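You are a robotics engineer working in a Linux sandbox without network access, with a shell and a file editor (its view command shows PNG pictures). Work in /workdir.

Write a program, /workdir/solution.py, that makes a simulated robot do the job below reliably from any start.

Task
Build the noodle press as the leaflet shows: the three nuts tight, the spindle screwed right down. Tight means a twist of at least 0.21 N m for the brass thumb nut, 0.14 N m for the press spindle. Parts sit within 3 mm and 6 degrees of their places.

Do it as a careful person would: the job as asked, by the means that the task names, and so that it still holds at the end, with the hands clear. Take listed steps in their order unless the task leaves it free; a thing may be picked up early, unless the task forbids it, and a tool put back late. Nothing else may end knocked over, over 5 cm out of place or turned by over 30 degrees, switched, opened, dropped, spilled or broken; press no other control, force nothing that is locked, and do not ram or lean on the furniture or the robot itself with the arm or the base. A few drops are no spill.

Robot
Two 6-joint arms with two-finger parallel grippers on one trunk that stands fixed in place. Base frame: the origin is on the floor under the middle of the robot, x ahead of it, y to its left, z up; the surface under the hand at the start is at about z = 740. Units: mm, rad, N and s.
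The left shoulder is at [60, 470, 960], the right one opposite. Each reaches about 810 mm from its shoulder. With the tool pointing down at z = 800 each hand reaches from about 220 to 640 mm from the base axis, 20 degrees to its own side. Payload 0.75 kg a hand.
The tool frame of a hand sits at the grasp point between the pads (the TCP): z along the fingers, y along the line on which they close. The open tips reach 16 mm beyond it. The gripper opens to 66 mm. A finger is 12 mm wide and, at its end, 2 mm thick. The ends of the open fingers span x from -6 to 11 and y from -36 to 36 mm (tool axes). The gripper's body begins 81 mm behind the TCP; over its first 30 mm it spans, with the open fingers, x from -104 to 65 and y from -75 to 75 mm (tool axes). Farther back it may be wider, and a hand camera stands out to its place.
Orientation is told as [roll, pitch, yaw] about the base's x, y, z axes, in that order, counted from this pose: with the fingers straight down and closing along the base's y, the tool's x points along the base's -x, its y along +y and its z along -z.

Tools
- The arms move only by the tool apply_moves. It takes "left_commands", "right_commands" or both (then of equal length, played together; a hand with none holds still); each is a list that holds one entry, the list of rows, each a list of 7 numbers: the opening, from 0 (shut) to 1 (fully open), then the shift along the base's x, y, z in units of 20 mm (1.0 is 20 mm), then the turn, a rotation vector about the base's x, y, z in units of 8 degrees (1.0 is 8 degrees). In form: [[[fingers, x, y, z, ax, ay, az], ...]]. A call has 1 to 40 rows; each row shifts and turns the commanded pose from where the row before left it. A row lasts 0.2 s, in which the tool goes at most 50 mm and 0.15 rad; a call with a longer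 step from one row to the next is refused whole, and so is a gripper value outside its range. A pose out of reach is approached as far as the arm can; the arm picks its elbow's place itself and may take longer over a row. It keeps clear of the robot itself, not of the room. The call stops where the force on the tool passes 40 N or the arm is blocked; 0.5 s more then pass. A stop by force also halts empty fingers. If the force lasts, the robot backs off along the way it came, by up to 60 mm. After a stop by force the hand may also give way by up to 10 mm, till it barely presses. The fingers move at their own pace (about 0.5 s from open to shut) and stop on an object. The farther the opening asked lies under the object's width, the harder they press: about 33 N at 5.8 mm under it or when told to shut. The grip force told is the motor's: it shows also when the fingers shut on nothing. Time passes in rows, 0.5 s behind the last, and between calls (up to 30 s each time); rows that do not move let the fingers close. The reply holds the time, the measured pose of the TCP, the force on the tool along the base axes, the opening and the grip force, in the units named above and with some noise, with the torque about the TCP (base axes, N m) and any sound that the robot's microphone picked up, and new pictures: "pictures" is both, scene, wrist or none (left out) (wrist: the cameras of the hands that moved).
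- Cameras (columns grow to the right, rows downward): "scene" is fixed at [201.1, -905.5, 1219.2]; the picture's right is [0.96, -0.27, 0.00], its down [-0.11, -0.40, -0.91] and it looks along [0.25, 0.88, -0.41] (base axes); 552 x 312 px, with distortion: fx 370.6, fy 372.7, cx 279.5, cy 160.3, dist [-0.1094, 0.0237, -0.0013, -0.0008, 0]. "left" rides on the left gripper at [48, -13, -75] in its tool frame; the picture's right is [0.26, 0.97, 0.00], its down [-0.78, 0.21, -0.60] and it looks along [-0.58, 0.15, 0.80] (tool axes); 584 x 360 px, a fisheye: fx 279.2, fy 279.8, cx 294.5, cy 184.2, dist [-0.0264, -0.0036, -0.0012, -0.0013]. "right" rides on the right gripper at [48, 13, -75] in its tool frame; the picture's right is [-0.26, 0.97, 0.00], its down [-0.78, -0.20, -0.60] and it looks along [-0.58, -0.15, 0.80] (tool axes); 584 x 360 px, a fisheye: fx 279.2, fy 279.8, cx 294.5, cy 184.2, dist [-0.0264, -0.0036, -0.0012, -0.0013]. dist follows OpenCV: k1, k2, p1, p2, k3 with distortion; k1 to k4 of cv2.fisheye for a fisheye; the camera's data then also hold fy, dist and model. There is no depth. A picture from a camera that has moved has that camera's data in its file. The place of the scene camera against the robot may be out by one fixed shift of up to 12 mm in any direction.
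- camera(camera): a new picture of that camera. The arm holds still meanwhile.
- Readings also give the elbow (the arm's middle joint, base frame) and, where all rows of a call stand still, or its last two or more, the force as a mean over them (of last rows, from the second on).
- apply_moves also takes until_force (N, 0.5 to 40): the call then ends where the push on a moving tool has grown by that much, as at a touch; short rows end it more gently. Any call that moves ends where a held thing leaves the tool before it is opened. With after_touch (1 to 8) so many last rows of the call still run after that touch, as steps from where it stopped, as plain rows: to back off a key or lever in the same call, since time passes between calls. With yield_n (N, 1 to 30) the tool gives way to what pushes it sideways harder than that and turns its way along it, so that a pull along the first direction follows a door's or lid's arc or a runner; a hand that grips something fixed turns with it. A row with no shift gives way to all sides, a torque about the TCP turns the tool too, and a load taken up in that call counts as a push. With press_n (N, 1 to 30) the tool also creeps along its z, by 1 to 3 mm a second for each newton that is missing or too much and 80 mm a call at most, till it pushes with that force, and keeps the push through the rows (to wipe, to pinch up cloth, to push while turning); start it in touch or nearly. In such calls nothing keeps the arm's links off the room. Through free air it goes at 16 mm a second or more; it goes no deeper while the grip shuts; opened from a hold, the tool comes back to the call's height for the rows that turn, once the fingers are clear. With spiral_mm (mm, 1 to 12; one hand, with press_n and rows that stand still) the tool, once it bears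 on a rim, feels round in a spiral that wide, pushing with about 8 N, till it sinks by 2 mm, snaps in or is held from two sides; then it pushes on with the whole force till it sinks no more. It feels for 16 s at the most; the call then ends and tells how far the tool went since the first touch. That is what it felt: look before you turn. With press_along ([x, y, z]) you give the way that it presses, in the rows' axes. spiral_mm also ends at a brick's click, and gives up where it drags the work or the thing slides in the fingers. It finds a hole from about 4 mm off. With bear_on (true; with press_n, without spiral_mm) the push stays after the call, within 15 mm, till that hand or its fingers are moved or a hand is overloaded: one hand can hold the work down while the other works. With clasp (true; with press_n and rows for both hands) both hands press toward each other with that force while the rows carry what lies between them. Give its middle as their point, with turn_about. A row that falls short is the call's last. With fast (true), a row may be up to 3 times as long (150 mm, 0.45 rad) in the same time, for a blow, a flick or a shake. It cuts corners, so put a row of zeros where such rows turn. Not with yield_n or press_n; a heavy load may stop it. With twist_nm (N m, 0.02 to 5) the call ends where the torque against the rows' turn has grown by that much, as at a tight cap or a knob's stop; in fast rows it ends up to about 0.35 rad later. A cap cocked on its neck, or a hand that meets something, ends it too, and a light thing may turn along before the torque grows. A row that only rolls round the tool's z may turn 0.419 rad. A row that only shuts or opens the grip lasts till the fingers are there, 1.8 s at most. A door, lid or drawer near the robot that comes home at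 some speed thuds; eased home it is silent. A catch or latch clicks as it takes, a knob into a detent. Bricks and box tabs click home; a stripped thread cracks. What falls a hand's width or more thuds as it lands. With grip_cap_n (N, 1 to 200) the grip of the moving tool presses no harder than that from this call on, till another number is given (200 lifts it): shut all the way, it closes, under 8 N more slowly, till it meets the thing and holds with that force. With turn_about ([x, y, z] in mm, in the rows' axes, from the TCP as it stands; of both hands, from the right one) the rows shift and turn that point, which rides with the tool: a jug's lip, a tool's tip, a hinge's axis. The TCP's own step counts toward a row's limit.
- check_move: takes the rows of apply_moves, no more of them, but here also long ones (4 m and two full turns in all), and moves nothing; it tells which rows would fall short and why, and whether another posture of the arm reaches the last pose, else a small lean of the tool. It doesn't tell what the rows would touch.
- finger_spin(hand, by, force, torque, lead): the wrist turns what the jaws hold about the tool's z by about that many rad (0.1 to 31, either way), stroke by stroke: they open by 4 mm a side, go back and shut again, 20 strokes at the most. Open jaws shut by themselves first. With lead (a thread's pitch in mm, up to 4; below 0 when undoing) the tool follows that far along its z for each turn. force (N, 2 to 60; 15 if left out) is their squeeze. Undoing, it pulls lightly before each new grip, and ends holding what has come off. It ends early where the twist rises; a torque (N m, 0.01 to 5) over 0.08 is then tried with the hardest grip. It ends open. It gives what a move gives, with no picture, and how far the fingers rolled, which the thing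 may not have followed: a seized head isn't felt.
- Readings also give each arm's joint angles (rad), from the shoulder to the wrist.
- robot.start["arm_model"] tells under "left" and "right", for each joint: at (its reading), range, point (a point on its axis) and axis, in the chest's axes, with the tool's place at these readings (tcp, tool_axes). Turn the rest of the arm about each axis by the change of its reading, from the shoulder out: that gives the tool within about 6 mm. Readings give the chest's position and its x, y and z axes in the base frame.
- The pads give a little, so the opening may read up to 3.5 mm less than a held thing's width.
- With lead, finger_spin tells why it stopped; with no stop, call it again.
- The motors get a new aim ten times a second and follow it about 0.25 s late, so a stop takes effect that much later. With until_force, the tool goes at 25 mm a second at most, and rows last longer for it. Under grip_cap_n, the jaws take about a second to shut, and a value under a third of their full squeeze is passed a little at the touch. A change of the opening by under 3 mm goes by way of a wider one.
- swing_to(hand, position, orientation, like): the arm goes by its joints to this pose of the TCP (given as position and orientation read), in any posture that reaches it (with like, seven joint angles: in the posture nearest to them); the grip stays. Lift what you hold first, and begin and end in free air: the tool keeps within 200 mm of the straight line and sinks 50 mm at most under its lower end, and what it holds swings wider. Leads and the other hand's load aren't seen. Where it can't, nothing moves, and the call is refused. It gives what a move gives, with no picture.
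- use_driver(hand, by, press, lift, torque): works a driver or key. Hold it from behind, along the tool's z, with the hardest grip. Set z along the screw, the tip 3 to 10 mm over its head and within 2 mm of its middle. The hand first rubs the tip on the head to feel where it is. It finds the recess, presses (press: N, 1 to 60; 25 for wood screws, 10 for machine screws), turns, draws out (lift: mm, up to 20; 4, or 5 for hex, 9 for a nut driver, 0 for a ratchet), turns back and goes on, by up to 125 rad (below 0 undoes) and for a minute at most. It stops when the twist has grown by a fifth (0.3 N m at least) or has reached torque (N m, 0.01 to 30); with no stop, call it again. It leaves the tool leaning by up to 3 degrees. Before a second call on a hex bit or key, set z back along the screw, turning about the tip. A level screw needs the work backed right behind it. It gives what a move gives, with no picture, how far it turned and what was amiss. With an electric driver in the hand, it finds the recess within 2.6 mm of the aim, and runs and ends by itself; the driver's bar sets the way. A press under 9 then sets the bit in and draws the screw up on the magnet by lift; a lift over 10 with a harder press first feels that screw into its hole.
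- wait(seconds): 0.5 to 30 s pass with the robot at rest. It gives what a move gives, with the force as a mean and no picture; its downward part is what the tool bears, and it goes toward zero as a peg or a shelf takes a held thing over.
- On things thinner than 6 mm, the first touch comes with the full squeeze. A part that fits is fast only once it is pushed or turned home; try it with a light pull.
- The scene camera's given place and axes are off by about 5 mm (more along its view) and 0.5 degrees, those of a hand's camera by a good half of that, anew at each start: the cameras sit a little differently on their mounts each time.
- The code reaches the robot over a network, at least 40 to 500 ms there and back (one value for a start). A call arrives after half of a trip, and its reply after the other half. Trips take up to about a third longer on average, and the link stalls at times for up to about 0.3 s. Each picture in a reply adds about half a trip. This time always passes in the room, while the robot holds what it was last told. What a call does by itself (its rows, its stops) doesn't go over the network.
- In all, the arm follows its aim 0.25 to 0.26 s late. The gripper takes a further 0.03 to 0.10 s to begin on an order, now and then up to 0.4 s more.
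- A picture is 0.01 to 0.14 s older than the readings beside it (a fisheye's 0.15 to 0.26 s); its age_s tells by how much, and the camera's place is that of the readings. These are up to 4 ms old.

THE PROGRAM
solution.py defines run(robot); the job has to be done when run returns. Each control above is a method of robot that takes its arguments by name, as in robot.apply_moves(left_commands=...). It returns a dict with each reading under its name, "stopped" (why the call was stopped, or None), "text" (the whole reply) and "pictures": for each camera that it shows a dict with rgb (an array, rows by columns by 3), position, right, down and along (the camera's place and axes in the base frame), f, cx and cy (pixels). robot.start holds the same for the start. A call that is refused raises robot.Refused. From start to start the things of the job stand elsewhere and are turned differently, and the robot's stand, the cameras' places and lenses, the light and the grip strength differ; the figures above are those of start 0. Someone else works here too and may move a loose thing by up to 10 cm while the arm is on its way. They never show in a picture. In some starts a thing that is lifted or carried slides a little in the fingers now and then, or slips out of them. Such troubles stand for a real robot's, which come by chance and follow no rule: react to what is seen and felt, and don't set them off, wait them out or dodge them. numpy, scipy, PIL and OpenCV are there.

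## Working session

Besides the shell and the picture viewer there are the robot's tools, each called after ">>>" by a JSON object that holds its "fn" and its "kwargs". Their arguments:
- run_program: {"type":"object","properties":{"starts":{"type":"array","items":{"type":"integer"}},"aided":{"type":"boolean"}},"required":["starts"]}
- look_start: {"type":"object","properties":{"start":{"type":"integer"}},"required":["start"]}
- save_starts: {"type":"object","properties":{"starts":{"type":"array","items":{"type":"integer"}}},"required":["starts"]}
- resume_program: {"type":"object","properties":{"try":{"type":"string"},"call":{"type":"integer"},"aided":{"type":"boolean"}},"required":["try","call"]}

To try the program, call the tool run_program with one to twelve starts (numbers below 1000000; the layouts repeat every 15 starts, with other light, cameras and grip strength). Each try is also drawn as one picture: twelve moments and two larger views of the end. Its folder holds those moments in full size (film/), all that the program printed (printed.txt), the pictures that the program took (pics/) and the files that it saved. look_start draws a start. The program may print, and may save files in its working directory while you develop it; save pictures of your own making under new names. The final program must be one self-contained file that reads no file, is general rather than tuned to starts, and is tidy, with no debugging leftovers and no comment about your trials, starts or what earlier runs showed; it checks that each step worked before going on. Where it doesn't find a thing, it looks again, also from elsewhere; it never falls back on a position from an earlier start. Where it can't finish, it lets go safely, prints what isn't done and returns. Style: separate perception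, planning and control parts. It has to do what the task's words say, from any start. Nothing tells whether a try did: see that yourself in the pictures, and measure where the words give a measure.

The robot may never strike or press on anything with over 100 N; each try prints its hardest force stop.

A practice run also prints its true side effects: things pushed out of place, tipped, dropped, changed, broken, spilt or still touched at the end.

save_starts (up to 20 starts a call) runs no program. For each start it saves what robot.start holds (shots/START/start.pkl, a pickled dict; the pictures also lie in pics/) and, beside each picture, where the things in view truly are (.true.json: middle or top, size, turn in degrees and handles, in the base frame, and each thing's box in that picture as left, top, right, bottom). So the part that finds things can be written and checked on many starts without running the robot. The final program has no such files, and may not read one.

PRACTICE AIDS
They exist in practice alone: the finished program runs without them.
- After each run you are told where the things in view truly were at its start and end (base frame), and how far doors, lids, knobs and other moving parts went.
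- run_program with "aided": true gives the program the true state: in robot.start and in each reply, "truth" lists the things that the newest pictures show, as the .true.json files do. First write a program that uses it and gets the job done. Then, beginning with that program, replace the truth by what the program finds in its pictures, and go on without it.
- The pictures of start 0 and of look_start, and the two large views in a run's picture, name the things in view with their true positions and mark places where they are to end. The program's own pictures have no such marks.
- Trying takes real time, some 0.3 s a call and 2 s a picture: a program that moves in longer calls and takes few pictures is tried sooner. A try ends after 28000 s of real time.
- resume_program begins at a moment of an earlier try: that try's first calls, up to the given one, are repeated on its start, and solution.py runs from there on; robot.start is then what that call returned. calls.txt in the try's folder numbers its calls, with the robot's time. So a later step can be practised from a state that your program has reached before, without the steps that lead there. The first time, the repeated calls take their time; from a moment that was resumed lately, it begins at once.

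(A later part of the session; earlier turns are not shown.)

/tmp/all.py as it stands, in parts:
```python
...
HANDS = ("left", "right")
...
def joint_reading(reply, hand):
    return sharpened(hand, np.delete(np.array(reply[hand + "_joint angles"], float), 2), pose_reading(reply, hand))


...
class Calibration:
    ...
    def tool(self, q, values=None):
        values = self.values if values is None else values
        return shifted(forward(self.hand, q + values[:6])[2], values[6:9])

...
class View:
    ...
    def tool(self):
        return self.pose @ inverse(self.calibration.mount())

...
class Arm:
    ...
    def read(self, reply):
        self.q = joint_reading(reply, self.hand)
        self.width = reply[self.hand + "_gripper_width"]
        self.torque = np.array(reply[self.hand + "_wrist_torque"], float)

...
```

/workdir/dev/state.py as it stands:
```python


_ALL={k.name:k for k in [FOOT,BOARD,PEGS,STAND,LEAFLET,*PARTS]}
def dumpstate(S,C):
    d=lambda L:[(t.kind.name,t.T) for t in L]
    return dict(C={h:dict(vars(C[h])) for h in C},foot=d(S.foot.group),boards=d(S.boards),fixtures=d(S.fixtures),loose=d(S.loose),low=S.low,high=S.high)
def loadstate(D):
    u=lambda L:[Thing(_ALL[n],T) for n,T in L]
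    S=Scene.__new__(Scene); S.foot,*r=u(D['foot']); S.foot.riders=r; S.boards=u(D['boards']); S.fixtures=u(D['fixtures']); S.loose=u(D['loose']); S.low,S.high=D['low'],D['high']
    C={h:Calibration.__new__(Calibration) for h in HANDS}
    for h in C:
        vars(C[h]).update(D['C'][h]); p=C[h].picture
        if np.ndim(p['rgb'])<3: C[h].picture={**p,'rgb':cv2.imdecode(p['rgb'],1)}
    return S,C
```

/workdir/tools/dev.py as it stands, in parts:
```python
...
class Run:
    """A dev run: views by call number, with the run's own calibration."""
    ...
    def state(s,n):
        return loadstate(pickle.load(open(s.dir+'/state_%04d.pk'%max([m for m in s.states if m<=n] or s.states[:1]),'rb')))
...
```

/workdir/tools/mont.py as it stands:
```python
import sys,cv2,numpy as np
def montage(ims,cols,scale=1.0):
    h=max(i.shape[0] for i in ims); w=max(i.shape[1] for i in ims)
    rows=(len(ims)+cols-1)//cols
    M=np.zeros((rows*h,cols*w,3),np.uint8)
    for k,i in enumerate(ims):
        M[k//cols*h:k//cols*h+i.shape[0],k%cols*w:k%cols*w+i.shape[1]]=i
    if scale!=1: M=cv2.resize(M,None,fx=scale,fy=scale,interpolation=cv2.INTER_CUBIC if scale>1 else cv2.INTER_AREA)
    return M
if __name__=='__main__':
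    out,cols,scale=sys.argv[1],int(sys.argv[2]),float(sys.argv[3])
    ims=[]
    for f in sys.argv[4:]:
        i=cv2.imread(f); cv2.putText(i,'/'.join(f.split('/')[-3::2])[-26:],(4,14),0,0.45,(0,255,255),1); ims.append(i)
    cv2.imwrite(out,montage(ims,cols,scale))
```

```bash
cd /workdir; python tools/tr.py 017_start51 563-930 | grep -v "track.*foot" | cut -c1-150 | head -230
```

```text
563 1338s state, cpu 0
563 1338s CARRY left nut (378,152.3,761.6) t0.0 err(0,3.3,4.6) t0 lean 24>24 w28 to (343,-96,882) drop 0
565 1347s track 0.60 nut (377.2,157.5,757.8) t0.0 err(-0.8,8.5,0.8) t0
568 1352s track 0.60 nut (377.1,157.6,757.5) t0.0 err(-0.9,8.6,0.5) t0
572 1360s close True w27.4 miss (1.4,-1.5,1.9)(-0.2,-0.5,0)
573 1369s enter
574 1369s held 0.66 nut (346.7,-95,912.5) t1.1 err(5.7,8,-1.5) t1 slid (-1.4,-0.1,0.9)(0,0,0.1)
574 1369s seat gap (-3.7,1,-22.5)(-1.1,0.7,0) miss (0.9,1.9,1.2)(0.9,-0.4,0) w27.4
580 1382s held 0.66 nut (346.4,-94.8,895.5) t0.9 err(5.4,7.2,-1.5) t1 slid (0,0,0)(0,0.3,0)
580 1382s seat gap (-3.5,0.9,-5.5)(0.8,0.5,0) miss (2.1,-0.5,8.1)(-0.7,-0.7,0.3) w27.4
580 1382s wiggle, miss (2.1,-0.5,9.6)(-0.7,-0.7,0.3)
582 1388s held 0.61 nut (342.7,-94,890.1) t0.4 err(4.7,8,-0.9) t0 slid (0.5,0,-0.8)(-0.6,1.1,0.4)
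582 1388s seat gap (0.5,0.5,-0.1)(-0.4,0.3,0) miss (-1.3,-0.3,3.7)(-0.9,-0.6,-0.3) w27.4
582 1388s entered
582 1388s let go, miss (-1.3,-0.3,3.7)(-0.9,-0.6,-0.3) w27.4
585 1391s seated 0.63 nut (342.9,-94.6,889.7) t0.3 err(4.9,7.4,-1.3) t0 gap (-0.3,-0.8,0)(0.1,-0.4,0)
585 1391s state, cpu 3
585 1391s SCREW nut (268,2.3,889.8) t0.1 err(4,7.3,-1.2) t0
587 1400s screw 0.59 nut (266.1,-0.7,889.7) t0.3 err(2.1,4.3,-1.3) t0 gap (-0.1,-0.6,9.2)(0.1,0,0)
592 1411s close True w27.3 miss (0.5,0.8,-0.2)(-0.3,-0.1,0.2)
593 1415s stroke [('-2.80', '(0.05,0.02,0.07)', 'w27.3', '(1.1,0.7,-1.3)(0.1,-0.3,0.4)')] {'twist_nm': 0.198}
596 1421s close True w28.1 miss (0.7,0.5,-5.1)(0.2,0.1,-0.1)
597 1425s stroke [('-2.80', '(0.11,-0.12,0.09)', 'w28.1', '(1.2,0.6,-5.9)(0.2,-0.4,0.4)')] {'twist_nm': 0.198}
600 1431s close True w27.8 miss (0.7,1.1,-3.5)(0.2,0.1,0)
601 1435s stroke [('-2.80', '(04,03,0.04)', 'w27.3', '(0.9,1,-4.3)(0.2,-0.4,0.7)')] {'twist_nm': 0.198}
604 1441s close True w27.9 miss (0.7,0.8,-3.4)(0.1,0.1,-0.2)
605 1445s stroke [('-2.80', '(-0.10,05,0.04)', 'w27.9', '(0.9,1,-4.4)(0.1,-0.4,0.8)')] {'twist_nm': 0.198}
608 1451s close True w27.4 miss (0.5,0.3,-1.5)(0,-0.1,-0.1)
609 1454s stroke [('-2.80', '(02,0.00,0.06)', 'w27.3', '(1.4,0.6,-2.5)(0,-0.5,1)')] {'twist_nm': 0.198}
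612 1460s close True w28.1 miss (0.5,0.6,-1.9)(-0.1,-0.1,-0.2)
613 1464s stroke [('-2.80', '(0.07,-0.14,0.05)', 'w28.1', '(1.3,0.9,-2.9)(0,-0.3,0.8)')] {'twist_nm': 0.198}
616 1470s close True w27.3 miss (0.4,0.9,-2.1)(0,-0.1,-0.1)
617 1474s stroke [('-2.35', '(-0.20,06,-0.17)', 'w27.0', '(0,0,0)(0,0,0)')] {'twist_nm': 0.198}
617 1474s stopped: stopped in row 15 (left hand): the torque grew by the amount asked ['(-0.20,06,-0.17)'] {'twist_nm': 0.198}
620 1480s close True w27.3 miss (-4.2,-0.9,3.4)(0.5,1.1,0.7)
621 1486s stroke [('1.92', '(0.14,0.34,-0.32)', 'w26.2', '(0,0,0)(0,0,0)')] {'twist_nm': 0.33}
621 1486s stopped: stopped in row 15 (left hand): the torque grew by the amount asked ['(0.14,0.34,-0.32)'] {'twist_nm': 0.33}
621 1486s let go, miss (0,0,0)(0,0,0) w26.2
624 1489s screw 0.60 nut (266.3,-0.2,882.4) t0.3 err(2.3,4.8,-0.6) t0 gap (-0.1,0,1.3)(0.1,0,0)
624 1489s state, cpu 3
624 1489s SCREW nut (387.4,17.7,889) t0.4 err(2.4,7.7,-2) t0
626 1494s screw 0.62 nut (386.3,15.9,889.7) t0.7 err(1.3,5.9,-1.3) t0 gap (-0.1,-0.6,7.4)(0.1,0,0.2)
631 1505s close True w27.4 miss (0.6,0.2,-0.7)(0,-0.2,0.1)
632 1509s stroke [('-2.80', '(0.04,0.09,0.08)', 'w27.3', '(2.5,0,-2.7)(1.3,0.4,0.8)')] {'twist_nm': 0.198}
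635 1515s close True w24.4 miss (1.1,12,-13.4)(2.8,2,-0.1)
636 1517s stroke [('1.26', '(0.03,0.04,03)', 'w0.0', '(0,0,0)(0,0,0)')] {'twist_nm': 0.198}
636 1517s stopped: stopped in row 5 (left hand): the held thing left the tool ['(0.03,0.04,03)'] {'twist_nm': 0.198}
636 1517s !! SETBACK the left arm was stopped in row 5 (left hand): the held thing left the tool
636 1517s RECOVER [331.6 -26.2 813.1]
647 1542s state, cpu 6
647 1542s SCREW nut (389.5,14.1,889.9) t0.1 err(2.5,5.1,-0.1) t0
650 1555s screw 0.59 nut (388.7,14.7,888.5) t0.7 err(1.7,5.7,-1.5) t0 gap (0,0.9,6.8)(0,-0.1,0.1)
655 1567s close True w27.3 miss (1.1,0.4,-3.3)(0,0.2,0)
656 1570s stroke [('-2.80', '(0.19,0.09,0.06)', 'w27.3', '(2.4,0.9,-3.7)(1,1.5,1.1)')] {'twist_nm': 0.198}
659 1577s close True w28.1 miss (0.4,2.7,-1.4)(0.2,0.4,0.1)
660 1580s stroke [('-2.80', '(0.15,0.08,0.11)', 'w27.3', '(1.6,1.8,-1.9)(0.8,1.4,1)')] {'twist_nm': 0.198}
663 1587s close True w28.1 miss (0.8,1.1,6.6)(-0.6,-0.1,-0.1)
664 1591s stroke [('-2.80', '(0.06,0.18,0.05)', 'w28.1', '(1.9,1.3,4.7)(0.6,1.1,0.6)')] {'twist_nm': 0.198}
667 1597s close True w27.3 miss (0.8,0.5,4.2)(-0.7,0,-0.1)
668 1600s stroke [('-2.80', '(0.14,0.09,0.06)', 'w27.3', '(2.5,1.1,2.9)(0.1,0.9,1)')] {'twist_nm': 0.198}
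671 1606s close True w28.1 miss (0.6,1.9,3)(-0.3,0.1,-0.1)
672 1611s stroke [('-2.80', '(-0.11,0.02,0.08)', 'w27.9', '(1.2,2.1,1.6)(0.5,1.2,0.5)')] {'twist_nm': 0.198}
675 1617s close True w27.6 miss (1,1.3,5.8)(-0.7,-0.1,0)
676 1625s stroke [('-2.05', '(05,07,-0.17)', 'w27.3', '(0,0,0)(0,0,0)')] {'twist_nm': 0.198}
676 1625s stopped: stopped in row 31 (left hand): the torque grew by the amount asked ['(05,07,-0.17)'] {'twist_nm': 0.198}
679 1631s close True w27.3 miss (-0.8,-2.6,4.4)(-0.5,1.7,-0.2)
680 1632s stroke [('2.64', '(0.05,0.06,06)', 'w0.0', '(0,0,0)(0,0,0)')] {'twist_nm': 0.33}
680 1632s stopped: stopped in row 4 (left hand): the held thing left the tool ['(0.05,0.06,06)'] {'twist_nm': 0.33}
680 1632s !! SETBACK the left arm was stopped in row 4 (left hand): the held thing left the tool
680 1632s RECOVER [333.1 -27.4 814.7]
691 1659s state, cpu 8
691 1659s SCREW nut (389,15.3,889.3) t0.2 err(2,6.3,6.3) t0
694 1672s screw 0.61 nut (388.6,15.1,882.4) t0.7 err(1.6,6.1,-0.6) t0 gap (-0.1,-0.1,0.2)(0.1,0,0.1)
699 1683s close True w27.3 miss (1.6,-1.1,3.8)(-0.4,-0.3,0.1)
700 1684s stroke [('2.60', '(09,01,-0.17)', 'w27.4', '(0,0,0)(0,0,0)')] {'twist_nm': 0.198}
700 1684s stopped: stopped in row 3 (left hand): the torque grew by the amount asked ['(09,01,-0.17)'] {'twist_nm': 0.198}
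703 1688s close False w0.0 miss (1.2,-3.3,10.4)(-0.8,-0.9,0.5)
703 1688s let go, miss (1.2,-3.3,10.4)(-0.8,-0.9,0.5) w0.0
706 1691s screw 0.59 nut (388.5,15.3,882.2) t0.7 err(1.5,6.3,-0.8) t0 gap (0,0.1,0.2)(0,0,0)
707 1691s screw 0.58 nut (388.6,15.3,882.3) t0.7 err(1.6,6.3,-0.7) t0 gap (0,-0.1,0.4)(0.1,0,0.1)
712 1702s close True w27.3 miss (1,-0.7,5.1)(-0.2,-0.2,0)
713 1704s stroke [('2.55', '(09,0.13,-0.22)', 'w26.2', '(0,0,0)(0,0,0)')] {'twist_nm': 0.198}
713 1704s stopped: stopped in row 3 (left hand): the torque grew by the amount asked ['(09,0.13,-0.22)'] {'twist_nm': 0.198}
716 1707s close True w27.1 miss (0.9,1.4,4.8)(0.4,-0.2,0.6)
717 1710s stroke [('2.48', '(0.01,07,03)', 'w0.0', '(0,0,0)(0,0,0)')] {'twist_nm': 0.33}
717 1710s stopped: stopped in row 7 (left hand): the held thing left the tool ['(0.01,07,03)'] {'twist_nm': 0.33}
717 1710s !! SETBACK the left arm was stopped in row 7 (left hand): the held thing left the tool
717 1710s RECOVER [332.6 -27.2 814.7]
728 1737s state, cpu 11
728 1737s SCREW nut (389.1,15.5,882.9) t0.3 err(2.1,6.5,-0.1) t0
731 1749s screw 0.60 nut (388.8,15.5,882.3) t0.7 err(1.8,6.5,-0.7) t0 gap (0,0,0.2)(0,0,0)
736 1761s close True w27.4 miss (0.3,1.6,-1.8)(0.3,0.1,0.1)
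737 1762s stroke [('2.61', '(01,0.01,-0.32)', 'w27.4', '(0,0,0)(0,0,0)')] {'twist_nm': 0.198}
737 1762s stopped: stopped in row 3 (left hand): the torque grew by the amount asked ['(01,0.01,-0.32)'] {'twist_nm': 0.198}
740 1765s close True w27.9 miss (0.2,-1.2,5.9)(0,-0.4,0.9)
741 1770s stroke [('2.03', '(0.07,0.22,-0.41)', 'w26.2', '(0,0,0)(0,0,0)')] {'twist_nm': 0.33}
741 1770s stopped: stopped in row 13 (left hand): the torque grew by the amount asked ['(0.07,0.22,-0.41)'] {'twist_nm': 0.33}
741 1770s let go, miss (0,0,0)(0,0,0) w26.2
744 1773s screw 0.55 nut (388.7,16.2,882.5) t0.4 err(1.7,7.2,-0.5) t0 gap (0.1,-0.1,0.8)(0,0.1,0)
744 1773s state, cpu 12
744 1773s SCREW nut (340.4,-95.9,890.5) t0.5 err(2.4,6.1,-0.5) t0
748 1789s screw 0.62 nut (339.8,-97.5,891.4) t0.3 err(1.8,4.5,0.4) t0 gap (0.6,-0.3,8.1)(0,0.1,0.1)
752 1798s close True w27.3 miss (2.7,-0.7,-1.1)(-0.3,0,-0.2)
753 1802s stroke [('-2.80', '(0.03,0.14,0.03)', 'w27.3', '(2.5,-0.3,-2.7)(-0.3,0.5,0.4)')] {'twist_nm': 0.198}
756 1808s close True w27.9 miss (1.9,-1.4,-7)(-0.7,0.4,-0.6)
757 1811s stroke [('-2.80', '(07,0.06,0.10)', 'w27.9', '(2.2,-1.3,-7.6)(-0.7,0.7,0.1)')] {'twist_nm': 0.198}
760 1817s close True w27.4 miss (0.8,-1.5,-7.8)(-0.9,0.6,-0.6)
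761 1821s stroke [('-2.80', '(06,0.14,0.08)', 'w27.3', '(1.7,-2.5,-8.4)(-0.9,0.9,0.1)')] {'twist_nm': 0.198}
764 1828s close True w27.9 miss (1.1,-1.7,-7.8)(-0.7,0.3,-0.6)
765 1831s stroke [('-2.80', '(04,0.08,0.07)', 'w27.1', '(2.5,0.9,-7.5)(-0.3,0.3,0.5)')] {'twist_nm': 0.198}
768 1837s close True w27.9 miss (1.8,-1.1,-6.5)(-0.8,0.2,-0.8)
769 1841s stroke [('-2.80', '(09,0.07,0.11)', 'w27.3', '(2.6,0.8,-6.8)(-0.2,0.3,0.7)')] {'twist_nm': 0.198}
772 1847s close True w28.1 miss (2,-1.2,-5.5)(-0.6,0.4,-0.4)
773 1851s stroke [('-2.80', '(0.06,0.20,0.10)', 'w28.1', '(2.2,-0.8,-5.8)(-0.5,0.7,0.4)')] {'twist_nm': 0.198}
776 1857s close True w27.4 miss (2.3,-0.9,-4.5)(-0.7,0.2,-0.7)
777 1869s stroke [('-2.18', '(0.00,07,-0.17)', 'w27.3', '(0,0,0)(0,0,0)')] {'twist_nm': 0.198}
777 1869s stopped: stopped in row 32 (right hand): the torque grew by the amount asked ['(0.00,07,-0.17)'] {'twist_nm': 0.198}
780 1875s close True w27.1 miss (4.8,-1.7,1.2)(-1.2,-0.6,-0.1)
781 1879s stroke [('2.20', '(07,01,-0.20)', 'w27.0', '(0,0,0)(0,0,0)')] {'twist_nm': 0.33}
781 1879s stopped: stopped in row 10 (right hand): the torque grew by the amount asked ['(07,01,-0.20)'] {'twist_nm': 0.33}
781 1879s let go, miss (0,0,0)(0,0,0) w27.0
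784 1882s screw 0.63 nut (340.2,-97.1,883.9) t0.2 err(2.2,4.9,0.9) t0 gap (-0.1,-0.3,1.3)(0,0.1,0)
784 1882s state, cpu 14
784 1882s CARRY right spindle (529.2,-194.2,782) t0.0 err(6.2,5.8,0) t0 lean 0>0 w20 to (331,-27,875) drop 0
787 1893s track 0.61 spindle (528.5,-196.2,781.6) t0.0 err(5.5,3.8,-0.4) t0
791 1903s close True w20.8 miss (0.4,0.3,0.5)(0,-0.1,-0.1)
792 1908s enter
793 1908s held 0.66 spindle (331.8,-29.8,935.2) t2.4 err(2.8,2.2,2.2) t2 slid (3.5,0.7,-2.5)(-0.5,2.4,0.2)
793 1908s track 0.48 bridge (334.2,-28.1,877.4) t0.2 err(4.1,3.4,-0.6) t0
793 1908s seat gap (2.6,3,-28.9)(2.4,-0.1,0) miss (1.2,-1.9,-5)(-0.5,-1.1,-0.4) w20.8
799 1921s held 0.65 spindle (336.7,-25.5,923.6) t1.2 err(2.7,2.5,1.6) t1 slid (1.9,0.1,0.2)(-0.2,2.7,0)
799 1921s track 0.49 bridge (334.1,-28.1,878.2) t0.2 err(4,3.4,0.2) t0
799 1921s seat gap (-2.1,-2.1,-16.5)(0.7,-0.6,0) miss (1.6,1.7,13.6)(1.2,-0.9,0) w20.8
799 1921s wiggle, miss (1.6,1.7,15.1)(1.2,-0.9,0)
801 1927s held 0.63 spindle (334.3,-27.6,924.6) t1.8 err(1.3,2.4,2.6) t4 slid (-1,1.1,-2.8)(-0.9,-2.9,-0.2)
801 1927s track 0.52 bridge (334.1,-28.1,878.1) t0.2 err(4,3.4,0.1) t0
801 1927s seat gap (-0.2,-1.5,-17.6)(-2,0.2,0) miss (0,0.1,13.3)(1,-0.8,0) w20.8
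801 1927s wiggle, miss (0,0.1,14.8)(1,-0.8,0)
803 1933s held 0.62 spindle (335.6,-25.8,923.6) t1.1 err(2.6,3.2,1.6) t3 slid (-0.6,-0.4,-0.7)(0.3,1,-0.4)
803 1933s track 0.51 bridge (334.1,-28.1,878.2) t0.2 err(3.9,3.4,0.2) t0
803 1933s seat gap (-1.4,-2.9,-16.6)(-1.2,0,0) miss (0.6,1.1,13)(1.3,-0.9,0.2) w21.0
805 1937s held 0.64 spindle (334.1,-28.3,940.3) t0.9 err(2.1,2.7,2.3) t1 slid (0.7,-1.1,-0.6)(1.3,0.3,0)
805 1937s track 0.49 bridge (334.1,-28,877.6) t0.1 err(3.9,3.5,-0.4) t0
805 1937s seat gap (0.1,0.8,-33.8)(0.8,-0.1,0) miss (-0.2,-0.5,2.4)(0.3,0.1,0.1) w21.0
810 1948s held 0.66 spindle (335.9,-25.2,923.8) t1.5 err(2.9,2.8,1.8) t0 slid (1.7,0.7,0.1)(-0.8,2.6,-0.1)
810 1948s track 0.51 bridge (334,-28,878.5) t0.2 err(3.9,3.5,0.5) t0
810 1948s seat gap (-1.1,-2.5,-16.4)(0.4,-1.3,0) miss (1.1,1.6,13.7)(1.2,-0.8,0.1) w21.0
810 1948s wiggle, miss (1.1,1.6,15.2)(1.2,-0.8,0.1)
812 1954s held 0.65 spindle (335.8,-25.2,923.8) t1.5 err(2.8,2.8,1.8) t1 slid (-0.1,0.3,-2.4)(-0.4,-0.2,-0.4)
812 1954s track 0.53 bridge (334,-28,878.5) t0.1 err(3.9,3.5,0.5) t0
812 1954s seat gap (-0.9,-2.8,-16.5)(-0.1,-1.4,0) miss (1.4,1.8,12.9)(1.3,-0.9,0.4) w21.0
812 1954s wiggle, miss (1.4,1.8,14.4)(1.3,-0.9,0.4)
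814 1960s held 0.65 spindle (335.4,-25.3,924) t1.9 err(2.4,2.7,2) t0 slid (0.6,0.3,-2.1)(-0.3,0.2,-0.5)
814 1960s track 0.51 bridge (333.8,-28.1,878.6) t0.1 err(3.7,3.4,0.6) t0
814 1960s seat gap (-0.5,-2.8,-16.8)(-0.1,-1.7,0) miss (1.6,2.2,12.8)(1.5,-0.9,0.4) w21.0
816 1964s held 0.64 spindle (334.6,-28.1,938.4) t2.1 err(3.6,2.9,1.4) t1 slid (-0.7,-1.2,0.4)(1.2,-0.4,-0.1)
816 1964s track 0.54 bridge (334.2,-27.9,877.8) t0.3 err(4,3.6,-0.2) t0
816 1964s seat gap (0.3,1.1,-32.1)(1.5,-1.4,0) miss (-0.2,-0.3,0.1)(0.2,-0.1,0.2) w21.0
822 1977s held 0.66 spindle (336.5,-23.8,923.8) t2.0 err(2.5,3.2,1.8) t1 slid (2.3,0.4,-0.4)(-0.4,3.1,-0.2)
822 1977s track 0.48 bridge (333.9,-28,878.7) t0.2 err(3.8,3.5,0.7) t0
822 1977s seat gap (-1.7,-3.5,-16.5)(1.1,-1.3,0) miss (1.6,4.1,13.4)(1.2,-0.6,0) w21.0
822 1977s wiggle, miss (1.6,4.1,14.9)(1.2,-0.6,0)
824 1984s held 0.63 spindle (336.9,-23.7,923.9) t2.5 err(2.9,3.3,1.9) t1 slid (0.5,0.1,-2.2)(-0.3,0.7,-1.1)
824 1984s track 0.51 bridge (334,-28.1,878.8) t0.3 err(3.8,3.4,0.8) t0
824 1984s seat gap (-1.9,-3.6,-16.6)(1.4,-1.8,0) miss (2,4.8,12.8)(1.4,-0.6,0.2) w21.0
824 1984s wiggle, miss (2,4.8,14.3)(1.4,-0.6,0.2)
826 1989s held 0.59 spindle (336.8,-23.3,923.2) t1.9 err(2.8,3.7,1.2) t0 slid (-1.9,0.7,-1.4)(-1,-1.5,-1.5)
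826 1989s track 0.48 bridge (334.1,-28.1,878.7) t0.2 err(3.9,3.4,0.7) t0
826 1989s seat gap (-1.7,-4.7,-16.1)(0,-1.7,0) miss (1.8,4.1,12.2)(1.2,-0.5,0.2) w21.0
828 1994s held 0.66 spindle (335.1,-26.6,935.2) t2.1 err(3.1,3.4,2.2) t1 slid (0.6,-1.1,-0.5)(1.2,-0.3,-0.2)
828 1994s track 0.46 bridge (334.1,-28.1,878.8) t0.3 err(3.9,3.4,0.8) t0
828 1994s seat gap (-0.3,-0.6,-28)(1.5,-1.1,0) miss (0.3,2.1,-3.4)(0.1,0.1,0) w21.0
833 2004s held 0.61 spindle (337.6,-23,924) t2.8 err(2.6,3,2) t2 slid (2.6,-0.1,-0.8)(0,4.1,-0.5)
833 2004s track 0.49 bridge (333.9,-28.1,878.9) t0.2 err(3.8,3.4,0.9) t0
833 2004s seat gap (-2.8,-3.8,-16.7)(2.2,-1.4,0) miss (2.4,3.3,12.3)(1.3,-0.8,0.2) w21.1
833 2004s wiggle, miss (2.4,3.3,13.8)(1.3,-0.8,0.2)
835 2011s held 0.57 spindle (337.3,-23.6,924.7) t3.3 err(2.3,2.4,2.7) t2 slid (1.1,0.1,-2.5)(-0.2,0.5,-1.1)
835 2011s track 0.54 bridge (334.2,-28.2,878.8) t0.4 err(4,3.3,0.8) t0
835 2011s seat gap (-2.1,-3.1,-17.5)(2.6,-1.7,0) miss (2.7,3.7,12.2)(1.3,-0.8,0.1) w21.1
835 2011s wiggle, miss (2.7,3.7,13.7)(1.3,-0.8,0.1)
837 2017s held 0.59 spindle (337.4,-23.7,924.5) t2.3 err(2.4,2.3,2.5) t1 slid (-1,-0.3,-0.9)(0.2,-1.1,-0.6)
837 2017s track 0.49 bridge (334.1,-28.2,879) t0.1 err(4,3.3,1) t0
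837 2017s seat gap (-2.7,-3.3,-17.1)(1.9,-0.9,0) miss (2.7,3.4,12.5)(1.2,-0.7,0.2) w21.1
839 2021s held 0.61 spindle (335.5,-26.1,939.5) t3.7 err(2.5,1.9,2.5) t2 slid (0.1,-0.2,-0.1)(0.2,0.1,-0.1)
839 2021s track 0.54 bridge (333.8,-28.3,878.7) t0.2 err(3.7,3.2,0.7) t0
839 2021s seat gap (-0.8,-0.4,-32.3)(3.2,-1.5,0) miss (1.1,1.5,0.4)(0.3,-0.1,0) w21.1
841 2024s held 0.65 spindle (334.2,-26.9,938.2) t0.1 err(3.2,3.1,2.2) t1 slid (-0.8,-0.1,0.7)(0.1,-0.2,-0.1)
841 2024s track 0.57 bridge (334,-27.8,878.5) t0.2 err(3.8,3.7,0.5) t0
841 2024s seat gap (-0.3,-1,-31)(-0.1,0.2,0) miss (-0.7,-0.1,0.5)(-0.1,0,0) w21.1
847 2037s held 0.66 spindle (333.5,-28.5,914.9) t0.6 err(2.5,2.5,1.9) t1 slid (0.2,-0.3,0)(0.3,0.3,0)
847 2037s track 0.49 bridge (333.8,-27.8,878.8) t0.4 err(3.7,3.7,0.8) t0
847 2037s seat gap (0.3,1.1,-7.6)(0.4,0.1,0) miss (0.3,-1.6,3.5)(0,0,0) w21.0
847 2037s entered
848 2039s let go, miss (-1.1,-2,1.6)(0.1,-0.1,0) w21.0
851 2043s seated 0.65 spindle (333.4,-28.9,904.6) t1.7 err(3.4,3.1,1.6) t0 gap (-1.1,-1.7,-2.5)(-1.4,0.7,0.1)
851 2043s state, cpu 23
851 2043s SCREW spindle (334.1,-27.9,907) t0.1 err(4.1,4.1,4) t0
853 2047s screw 0.56 spindle (334.8,-27.5,901.3) t0.1 err(4.8,4.5,-1.7) t0 gap (0.5,0.8,7.2)(-0.1,0,0.2)
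857 2056s close True w20.8 miss (-0.2,0.9,3.3)(0.3,-0.1,0.4)
858 2058s stroke [('-2.80', '(-0.26,0.00,0.06)', 'w21.1', '(-1.4,-4.2,1.8)(1.3,1.8,0.9)')] {'twist_nm': 0.15}
861 2064s close True w20.8 miss (-1,1,3.8)(0.4,-0.4,0.3)
862 2067s stroke [('-2.80', '(04,-0.10,0.06)', 'w21.1', '(-1.4,-3.9,2.1)(1.5,1.6,0.5)')] {'twist_nm': 0.15}
865 2073s close True w21.0 miss (-1.3,-0.9,2.1)(0.3,-0.5,-0.1)
866 2075s stroke [('-2.80', '(-0.15,08,0.08)', 'w21.1', '(-1.1,-2.3,0.7)(1.8,1.5,0.9)')] {'twist_nm': 0.15}
869 2081s close True w21.0 miss (-0.9,0.9,2.6)(0.5,-0.2,0)
870 2084s stroke [('-2.80', '(0.04,-0.25,0.08)', 'w21.1', '(-1.5,-4.1,1.5)(1.7,1.6,0.6)')] {'twist_nm': 0.15}
873 2090s close True w21.0 miss (-1.3,-0.5,3.9)(0.3,-0.4,-0.4)
874 2093s stroke [('-2.80', '(-0.20,02,0.08)', 'w21.1', '(-1.3,-2.5,3)(2,1.4,0.5)')] {'twist_nm': 0.15}
877 2099s close True w21.0 miss (-1.2,-0.3,2.1)(0.4,-0.5,-0.1)
878 2101s stroke [('-2.80', '(-0.13,-0.11,0.08)', 'w21.1', '(-1.3,-2.6,1.1)(1.6,1.4,0.6)')] {'twist_nm': 0.15}
881 2107s close True w21.0 miss (-1.2,-0.2,2.2)(0.5,-0.5,-0.4)
882 2112s stroke [('-2.80', '(-0.15,08,0.09)', 'w21.1', '(-1.2,-2.9,1)(1.7,1.7,0.4)')] {'twist_nm': 0.15}
885 2118s close True w21.0 miss (-1.2,-0.1,3.2)(0.2,-0.3,-0.5)
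886 2122s stroke [('-2.80', '(-0.19,-0.14,0.12)', 'w21.1', '(-1.4,-2.8,1.9)(1.6,1.5,0.1)')] {'twist_nm': 0.15}
889 2128s close True w21.0 miss (-1.2,-0.4,4.4)(0.4,-0.2,-0.6)
890 2133s stroke [('-2.80', '(0.00,-0.25,0.10)', 'w21.0', '(-1.4,-2.6,3.1)(1.9,1.1,0.1)')] {'twist_nm': 0.15}
893 2139s close True w21.0 miss (-1.5,-1,2.3)(0.2,-0.2,-0.4)
894 2144s stroke [('-2.80', '(06,-0.11,0.08)', 'w21.0', '(-1.1,-2.3,1.1)(1.7,1.2,-0.2)')] {'twist_nm': 0.15}
897 2150s close True w21.0 miss (-0.9,0.8,3.8)(0.4,0,-0.4)
898 2155s stroke [('-2.80', '(-0.18,-0.10,0.08)', 'w21.0', '(-1.6,-3.9,2.5)(1.7,1.2,-0.2)')] {'twist_nm': 0.15}
901 2161s close True w21.0 miss (-1,0.4,2.9)(0.4,-0.1,-0.8)
902 2166s stroke [('-2.80', '(-0.18,-0.10,0.21)', 'w21.0', '(-1.4,-2.3,1.5)(1.7,1.1,-0.1)')] {'twist_nm': 0.15}
904 2170s let go, miss (2.2,-1.1,2.5)(0.6,-0.2,-1.3) w31.9
907 2174s screw 0.60 spindle (333.6,-27.9,895) t0.2 err(3.6,4.1,1) t0 gap (-0.9,-1.3,0.9)(-0.1,0,12.9)
908 2174s screw 0.63 spindle (333.7,-28.1,894.5) t0.4 err(3.7,3.9,0.5) t0 gap (0,-0.3,0.3)(-0.2,0,0)
912 2184s close True w20.8 miss (0,0.1,2.2)(0.3,-0.1,-0.2)
913 2186s stroke [('0.04', '(03,0.00,-0.19)', 'w21.1', '(0,0,0)(0,0,0)')] {'twist_nm': 0.15}
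913 2186s stopped: stopped in row 3 (right hand): the torque grew by the amount asked ['(03,0.00,-0.19)'] {'twist_nm': 0.15}
916 2190s close True w21.0 miss (0.8,1.1,2.2)(0.4,-0.4,0.6)
917 2194s stroke [('-0.41', '(0.01,0.04,06)', 'w21.1', '(0,0,0)(0,0,0)')] {'twist_nm': 0.25}
```

View /workdir/runs/017_start51/film.png

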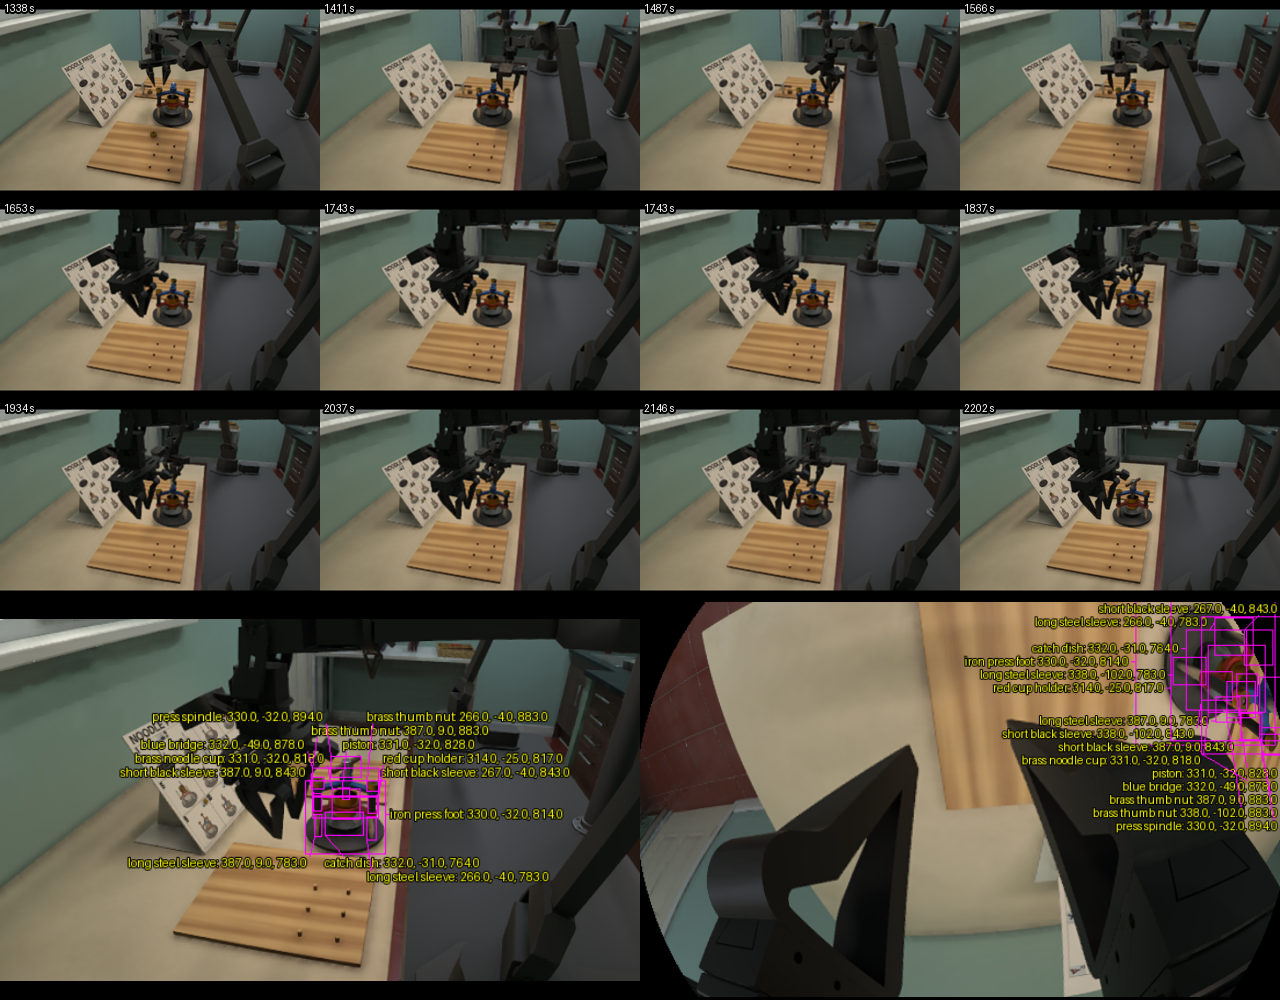

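```bash
cd /workdir; cat > tools/raw.py <<'EOF'
exec(open('/workdir/tools/dev.py').read())
R=Run(sys.argv[1]); 
for rng in sys.argv[2:]:
  lo,hi=map(int,rng.split('-')); S,C=R.state(lo)
  for n in range(lo,hi+1):
    name,k,r=R.L[n-R.first]
    if name=='camera':
        print(n,'cam'); continue
    for h in HANDS:
        if h+'_commands' in k:
            rows=np.array(k[h+'_commands'][0]); q=joint_reading(r,h); T=C[h].tool(q)
            print(n,h[0],len(rows),'cmd',(rows[:,1:4].sum(0)*20).round(1),(rows[:,4:].sum(0)*8).round(1),'at',T[:3,3].round(1),'q',q.round(3),'F',r[h+'_contact_force'],'T',r[h+'_wrist_torque'],'w',r[h+'_gripper_width'],'STOP'*bool(r['stopped']))
  print()
EOF
python tools/raw.py 017_start51 628-636 675-680 791-801 839-848 916-921; sed -n '/ 917 /,$p' runs/017_start51/trace.txt | cut -c1-200
```

```text
628 l 8 cmd [ 0.4  0.2 -3.7] [ 0.3  0.4 -0.3] at [387.3  16.8 935.6] q [ 0.97  0.81  0.72 -0.01  1.56  2.69] F [2.3, -2.2, 0.5] T [-0.01, -0.01, -0.02] w 42.3 
629 l 8 cmd [-1.1 -0.8 -1.3] [0.2 0.3 0.1] at [384.5  16.  934. ] q [ 0.97  0.82  0.72 -0.01  1.57  2.69] F [-2.5, 2.0, -1.4] T [-0.03, -0.05, 0.05] w 42.3 
630 l 7 cmd [  1.4   0.4 -39.1] [0.6 0.4 0. ] at [385.2  15.6 901.1] q [ 0.97  0.82  0.82 -0.01  1.46  2.69] F [-0.2, -1.7, 1.1] T [0.02, 0.05, 0.01] w 42.3 
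631 l 1 cmd [0. 0. 0.] [0. 0. 0.] at [386.8  16.3 901. ] q [ 0.97  0.82  0.82 -0.01  1.46  2.69] F [1.2, -1.6, 2.0] T [0.02, 0.03, 0.02] w 27.4 
632 l 14 cmd [0. 0. 0.] [   2.8  -12.2 -314.3] at [388.7  16.  899. ] q [ 0.97  0.86  0.75 -0.01  1.51 -2.79] F [2.9, -5.8, 4.6] T [0.04, 0.09, 0.08] w 27.3 
633 l 1 cmd [0. 0. 0.] [0. 0. 0.] at [387.9  17.3 898.9] q [ 0.97  0.86  0.76 -0.01  1.52 -2.79] F [-1.4, 1.9, 0.1] T [-0.04, -0.01, 0.04] w 39.3 
634 l 16 cmd [ 0.2 -0.2  2. ] [ -3.1  12.1 314.9] at [381.9  22.8 888.9] q [ 0.97  0.85  0.81 -0.01  1.5   2.68] F [0.4, 3.2, 1.8] T [0.22, 0.18, -0.35] w 40.5 
635 l 1 cmd [0. 0. 0.] [0. 0. 0.] at [387.3  28.  887.2] q [ 0.96  0.85  0.82 -0.01  1.5   2.68] F [-2.0, 6.0, 0.3] T [0.26, -0.05, -0.26] w 24.4 
636 l 14 cmd [0. 0. 0.] [   3.7  -13.6 -314.8] at [411.2  35.  892.5] q [0.91 0.84 0.81 0.01 1.46 1.26] F [2.0, -2.2, 1.6] T [0.03, 0.04, -0.03] w 0.0 STOP

675 l 1 cmd [0. 0. 0.] [0. 0. 0.] at [389.6  16.  900.8] q [0.96 0.82 0.82 0.   1.45 2.69] F [0.3, -0.1, 3.2] T [0.06, 0.03, 0.02] w 27.6 
676 l 35 cmd [0. 0. 0.] [   6.   -23.1 -314.2] at [391.4  17.5 899.5] q [ 0.95  0.87  0.74  0.02  1.52 -2.05] F [-0.5, 0.3, 0.0] T [-0.05, -0.07, -0.17] w 27.3 STOP
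677 l 1 cmd [0. 0. 0.] [0. 0. 0.] at [391.4  17.5 899.5] q [ 0.95  0.87  0.74  0.02  1.52 -2.05] F [0.3, 0.6, 0.1] T [-0.03, -0.03, -0.07] w 39.3 
678 l 14 cmd [ 1.2 -1.7 13. ] [  1.7   5.4 274.9] at [390.2  14.2 903.4] q [0.95 0.9  0.67 0.05 1.58 2.74] F [5.4, -8.4, 0.0] T [0.02, 0.06, -0.08] w 39.3 
679 l 1 cmd [0. 0. 0.] [0. 0. 0.] at [390.6  14.8 903. ] q [0.95 0.89 0.68 0.05 1.57 2.74] F [5.9, -8.4, 0.3] T [0.07, -0.04, -0.08] w 27.3 
680 l 40 cmd [0. 0. 0.] [   0.7   -6.2 -136.6] at [395.   18.  911.5] q [0.94 0.89 0.66 0.05 1.59 2.65] F [1.3, -0.3, 0.7] T [0.05, 0.06, -0.06] w 0.0 STOP

791 r 1 cmd [0. 0. 0.] [0. 0. 0.] at [ 532.  -195.9  809.5] q [ 0.54  0.86  1.06 -0.05  1.27  0.57] F [-2.8, -2.5, 2.0] T [-0.01, -0.05, -0.05] w 20.8 
792 r 24 cmd [-194.6  170.3  163.8] [-2.3 -1.7 56. ] at [333.8 -25.9 961.2] q [ 1.03  0.62  0.97 -0.08  1.59  0.08] F [3.0, 4.0, -0.5] T [-0.03, 0.01, 0.01] w 20.8 
793 cam
794 r 11 cmd [  3.2   1.6 -11.6] [ 2.2 -0.4  0.6] at [336.1 -25.2 950.6] q [ 1.03  0.6   1.04 -0.06  1.5   0.06] F [-1.1, -2.3, -3.3] T [0.05, -0.02, 0.0] w 20.8 
795 r 8 cmd [0.7 0.4 0.6] [ 0.3  0.1 -0.1] at [336.9 -22.8 954.5] q [ 1.03  0.6   1.03 -0.06  1.51  0.06] F [-3.1, -4.0, -3.4] T [0.03, -0.05, -0.02] w 20.8 
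796 r 8 cmd [-0.1 -1.9 -2.1] [-0.2  0.3  0.1] at [337.4 -23.7 951.6] q [ 1.02  0.61  1.04 -0.06  1.5   0.06] F [2.0, 1.6, -0.5] T [-0.05, -0.02, 0.04] w 20.8 
797 r 8 cmd [-0.6 -1.1 -0.1] [-0.2  0.1  0. ] at [336.8 -25.9 950.4] q [ 1.02  0.6   1.04 -0.06  1.5   0.06] F [-2.3, -2.9, -1.2] T [0.07, -0.01, -0.01] w 20.8 
798 r 8 cmd [ -0.5   0.3 -18.9] [-0.3  0.2  0.1] at [338.5 -23.1 950.1] q [ 1.02  0.59  1.07 -0.06  1.46  0.06] F [0.7, 2.6, 12.1] T [-0.07, 0.12, -0.01] w 20.8 
799 cam
800 r 23 cmd [ 0.   0.  -1.4] [ 0. -0.  0.] at [336.8 -24.7 948.3] q [ 1.02  0.59  1.08 -0.06  1.46  0.06] F [0.3, -0.5, 8.8] T [-0.08, 0.05, 0.04] w 20.8 
801 cam

839 cam
840 r 10 cmd [-1.7 -1.9 -1.8] [ 3.1 -1.5  0.2] at [336.3 -24.3 949.7] q [ 1.02  0.48  1.26 -0.05  1.24  0.06] F [-0.5, -0.6, -2.2] T [0.05, -0.07, -0.01] w 21.1 
841 cam
842 r 10 cmd [ -1.4   0.3 -11.5] [-0.2  0.1  0.1] at [335.2 -25.  938.1] q [ 1.02  0.49  1.29 -0.05  1.22  0.06] F [-1.6, -4.1, -2.0] T [0.03, -0.02, 0.03] w 21.1 
843 r 8 cmd [ 0.3  0.7 -0.2] [ 0.2 -0.1  0.1] at [335.2 -22.8 939.9] q [ 1.03  0.49  1.28 -0.05  1.22  0.06] F [0.1, -1.2, -1.6] T [-0.02, -0.01, 0.04] w 21.1 
844 r 8 cmd [ 0.3 -1.4 -1.5] [-0.1  0.  -0.1] at [336.1 -23.1 938. ] q [ 1.02  0.49  1.29 -0.05  1.21  0.06] F [2.9, 3.1, -0.2] T [-0.06, 0.04, -0.06] w 21.1 
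845 r 8 cmd [-0.6 -1.1 -0.2] [-0.3  0.2 -0. ] at [335.6 -26.2 937.5] q [ 1.02  0.49  1.29 -0.05  1.22  0.06] F [1.7, 1.7, -2.1] T [0.0, 0.0, -0.01] w 21.1 
846 r 8 cmd [ -1.1   0.7 -21.3] [-0.4  0.2  0.1] at [335.8 -25.8 926.3] q [ 1.02  0.5   1.32 -0.05  1.18  0.06] F [0.4, -1.2, 2.1] T [-0.13, 0.1, 0.03] w 21.0 
847 cam
848 r 3 cmd [ 2.6 -1.2 -7.9] [0.3 0.3 0.1] at [335.3 -26.3 918. ] q [ 1.02  0.5   1.35 -0.05  1.14  0.06] F [-0.8, 0.1, 0.3] T [-0.07, 0.0, -0.06] w 21.0 

916 r 1 cmd [0. 0. 0.] [0. 0. 0.] at [334.1 -27.3 926.9] q [ 1.02  0.63  1.08 -0.05  1.47 -0.05] F [1.2, 0.3, -0.7] T [0.11, 0.07, 0.01] w 21.0 
917 r 40 cmd [0. 0. 0.] [   4.5   -4.9 -135.3] at [334.7 -27.7 927.4] q [ 1.03  0.63  1.08 -0.06  1.47  0.41] F [0.9, 0.5, -0.1] T [0.01, 0.04, -0.06] w 21.1 STOP
918 r 1 cmd [0. 0. 0.] [0. 0. 0.] at [334.7 -27.9 927.4] q [ 1.02  0.63  1.08 -0.06  1.47  0.41] F [-0.9, -0.7, -0.9] T [0.04, -0.05, -0.07] w 34.0 
919 r 6 cmd [ 1.3  2.8 52.1] [ 2.2 -1.3 -0.2] at [336.9 -24.9 968.8] q [ 1.02  0.61  0.98 -0.06  1.57  0.41] F [0.1, -1.3, -2.5] T [0.07, 0.01, -0.01] w 34.0 
920 cam
921 r 15 cmd [ -15.9 -394.1   54.2] [ -1.    2.8 -25. ] at [ 330.8 -414.6 1041.1] q [ 0.21 -0.29  1.95 -0.04  1.5   0.02] F [3.4, 0.4, 1.6] T [-0.03, 0.03, -0.03] w 34.0 

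 917 2194.2    stroke [('-0.41', '(0.01,0.04,-0.06)', 'w21.1', '(0.0,0.0,0.0)(0.0,0.0,0.0)')] {'twist_nm': 0.25}
 917 2194.2    stopped: stopped in row 10 (right hand): the torque grew by the amount asked; the commanded pose is now the measured one ['(0.01,0.04,-0.06)'] {'twist_nm': 0.25}
 917 2194.2    let go, miss (0.0,0.0,0.0)(0.0,0.0,0.0) w21.1
 920 2197.2     track 0.60 press foot (334.1,-28.4,814.2) t0.2 err(4.1,3.6,0.2) t0
 920 2197.2     screw 0.57 press spindle (333.7,-28.3,895.4) t0.2 err(3.7,3.7,1.4) t0 gap (-0.1,1.1,1.2)(0.2,0.2,167.4)
 921 2202.2 END cpu 28 rss 131
```

```bash
cd /workdir; grep -l "spiral_mm\|finger_spin" runs/*/solution.py | head; grep -h -i "spiral\|felt\|finger_spin" runs/0{03,04,05,06,07,08,09,10,11,12}*/printed.txt 2>/dev/null | cut -c1-260 | head -20; cat tools/modelfit.py
```

```text
runs/009_start2/solution.py
runs/009_start3/solution.py
runs/009_start7/solution.py
runs/009_start8/solution.py
runs/010_start3/solution.py
runs/010_start7/solution.py
runs/010_start8/solution.py
runs/011_start2/solution.py
runs/011_start3/solution.py
runs/011_start7/solution.py
spiral l 77.1 [483.2 -46.2 879.5] e [0. 0. 0.] F [4.0, -4.2, 2.6] T [-0.01, 0.03, -0.06] w 17.2 31.5 
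spiral l 45.6 [382.4  12.3 924.2] e [0. 0. 0.] F [5.8, -8.2, 2.9] T [-0.05, 0.0, -0.07] w 17.2 32.7 
spiral l 90.7 [485.6 -50.1 926.7] e [0. 0. 0.] F [-3.7, 4.2, -1.9] T [0.09, 0.05, 0.02] w 17.2 32.8 stopped in row 2 (left hand): it sank and bears again, or is held from two sides; the commanded pose is now the measured one
spiral l 38.7 [379.2  12.9 900.5] e [0. 0. 0.] F [-2.9, 3.7, -3.8] T [-0.06, -0.07, 0.0] w 27.3 31.2 stopped in row 2 (left hand): it sank and bears again, or is held from two sides; the commanded pose is now the measured one
exec(open('/workdir/tools/dev.py').read())
# ring corrections (dr, dz) for each kind from close views with the truth
acc={}
def tags(kind,P):
    """for each local point: list of (key, direction) pairs"""
    out=[]
    for p in P:
        best=None
        for i,s in enumerate(kind.solids):
            q=carried(s.back,p)
            if isinstance(s,Tube):
                r=length(q[:2]); rad=s.at[:3,:3]@np.r_[q[:2]/r,0]; ax=s.at[:3,2]
                for nm,rs,zs in (('o',s.radii,s.z),('b',s.bores,s.bore_z)):
                    for e in (0,1):
                        if rs[e] and abs(r-rs[e])<1e-3 and abs(q[2]-zs[e])<1e-3: best=[(('r',nm,float(rs[e])),rad),(('z',float(zs[e])),ax)]
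                if best is None and s.radii[0]==s.radii[1] and abs(r-s.radii[0])<1e-3: best=[(('r','o',float(s.radii[0])),rad)]
            elif best is None and abs(abs(q[1])-s.high[1])<1e-3 and s.low[0]<=q[0]<=s.high[0]: best=[(('w',),s.at[:3,1]*np.sign(q[1])),(('z',float(round(q[2],2))),Z)]
        out.append(best or [])
    return out
for name in sys.argv[1:]:
    R=Run(name)
    for n in R.cams(R.states[0]):
        S,C=R.state(n); v=R.view(n,C); ft=near_truth(v,FOOT,np.zeros(3))
        if ft is None or length(v.eye-truemid(ft))>300 or length(S.foot.middle-truemid(ft))>12: continue
        things=[]
        for t in v.truth:
            if KINDS.get(t['name']) not in (None,FOOT) and length(truemid(t)-truemid(ft))<190: things.append((t,truething(t)))
        foot=truething(ft); foot.T[:3,:3]=S.foot.T[:3,:3]; true_foot=foot.T.copy(); foot.T=S.foot.T; off=foot.T[:3,3]-true_foot[:3,3]
        for t,th in things: th.T=shifted(th.T,off)
        S.foot=foot; S.loose=[th for t,th in things]
        if S.track_foot([v])<0.55: continue
        # put the camera into the true frame
        yaw=wrapped(np.radians(ft['yaw'])-heading(foot.T[:3,0]),TURN/3)
        G=upright(pose(foot.T[:3,:3],true_foot[:3,3]),740)@inverse(foot.T); v.pose=G@v.pose; v.eye=v.pose[:3,3]; foot.T=G@foot.T
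        for t,th in things: th.T=shifted(th.T,-off); th.T[:3,3]+=(truemid(t)-th.middle)*[0,0,0 if t['tilt']==0 else 1]
        for t,th in things:
            if t['tilt']>1 or length(th.middle-v.eye)>190: continue
            T0=th.T; th.expect([.012,.012,.01,1.5,1.5,1.5]); sc,cnt=adjust([v],[th],(4,3,2,1.5,1.2,1),S.things,cameras=False)[th]
            if sc<.4 or cnt<30: continue
            P,tg=v.edges(th,S.things,3); px,sl=v.slopes(P); nr=edge_normals(sl,tg); gap,cl=edge_gaps(v,th,px,nr,1.5)
            w=cl/(1+(gap/.8)**2)/.6**2/3; pull=np.einsum('ni,nij->nj',nr,sl)
            A=np.hstack([np.cross(P-th.T[:3,3],pull),pull]); tag=tags(th.kind,carried(inverse(th.T),P))
            keys,H,b,bias=acc.setdefault(th.kind,({},np.zeros((30,30)),np.zeros(30),[]))
            B=np.zeros((len(P),30))
            for i,tt in enumerate(tag):
                for k,d in tt: B[i,keys.setdefault(k,len(keys))]+=pull[i]@(th.T[:3,:3]@d)
            F=np.diag(1/np.array([.012,.012,.012,.8,.8,.8])**2); o=twist_between(T0,th.T); bias.append(np.r_[o[3:]@unit(th.middle-v.eye),o[5]])
            Haa=A.T@(A*w[:,None])+F; Hab=A.T@(B*w[:,None]); ba=A.T@(w*gap)-F@o
            H+=B.T@(B*w[:,None])-Hab.T@np.linalg.solve(Haa,Hab); b+=B.T@(w*gap)-Hab.T@np.linalg.solve(Haa,ba)
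for kind,(keys,H,b,bias) in acc.items():
    H=H+np.eye(30)/.5**2; d=np.linalg.solve(H,b); sd=np.sqrt(np.diag(np.linalg.inv(H)))
    print(kind.name,len(bias),'ray/z bias',np.mean(bias,0),'sd',np.std(bias,0),' '.join('%s:%+.2f(%.2f)'%(''.join(map(str,k)),d[i],sd[i]) for k,i in sorted(keys.items()) if sd[i]<.3))
```

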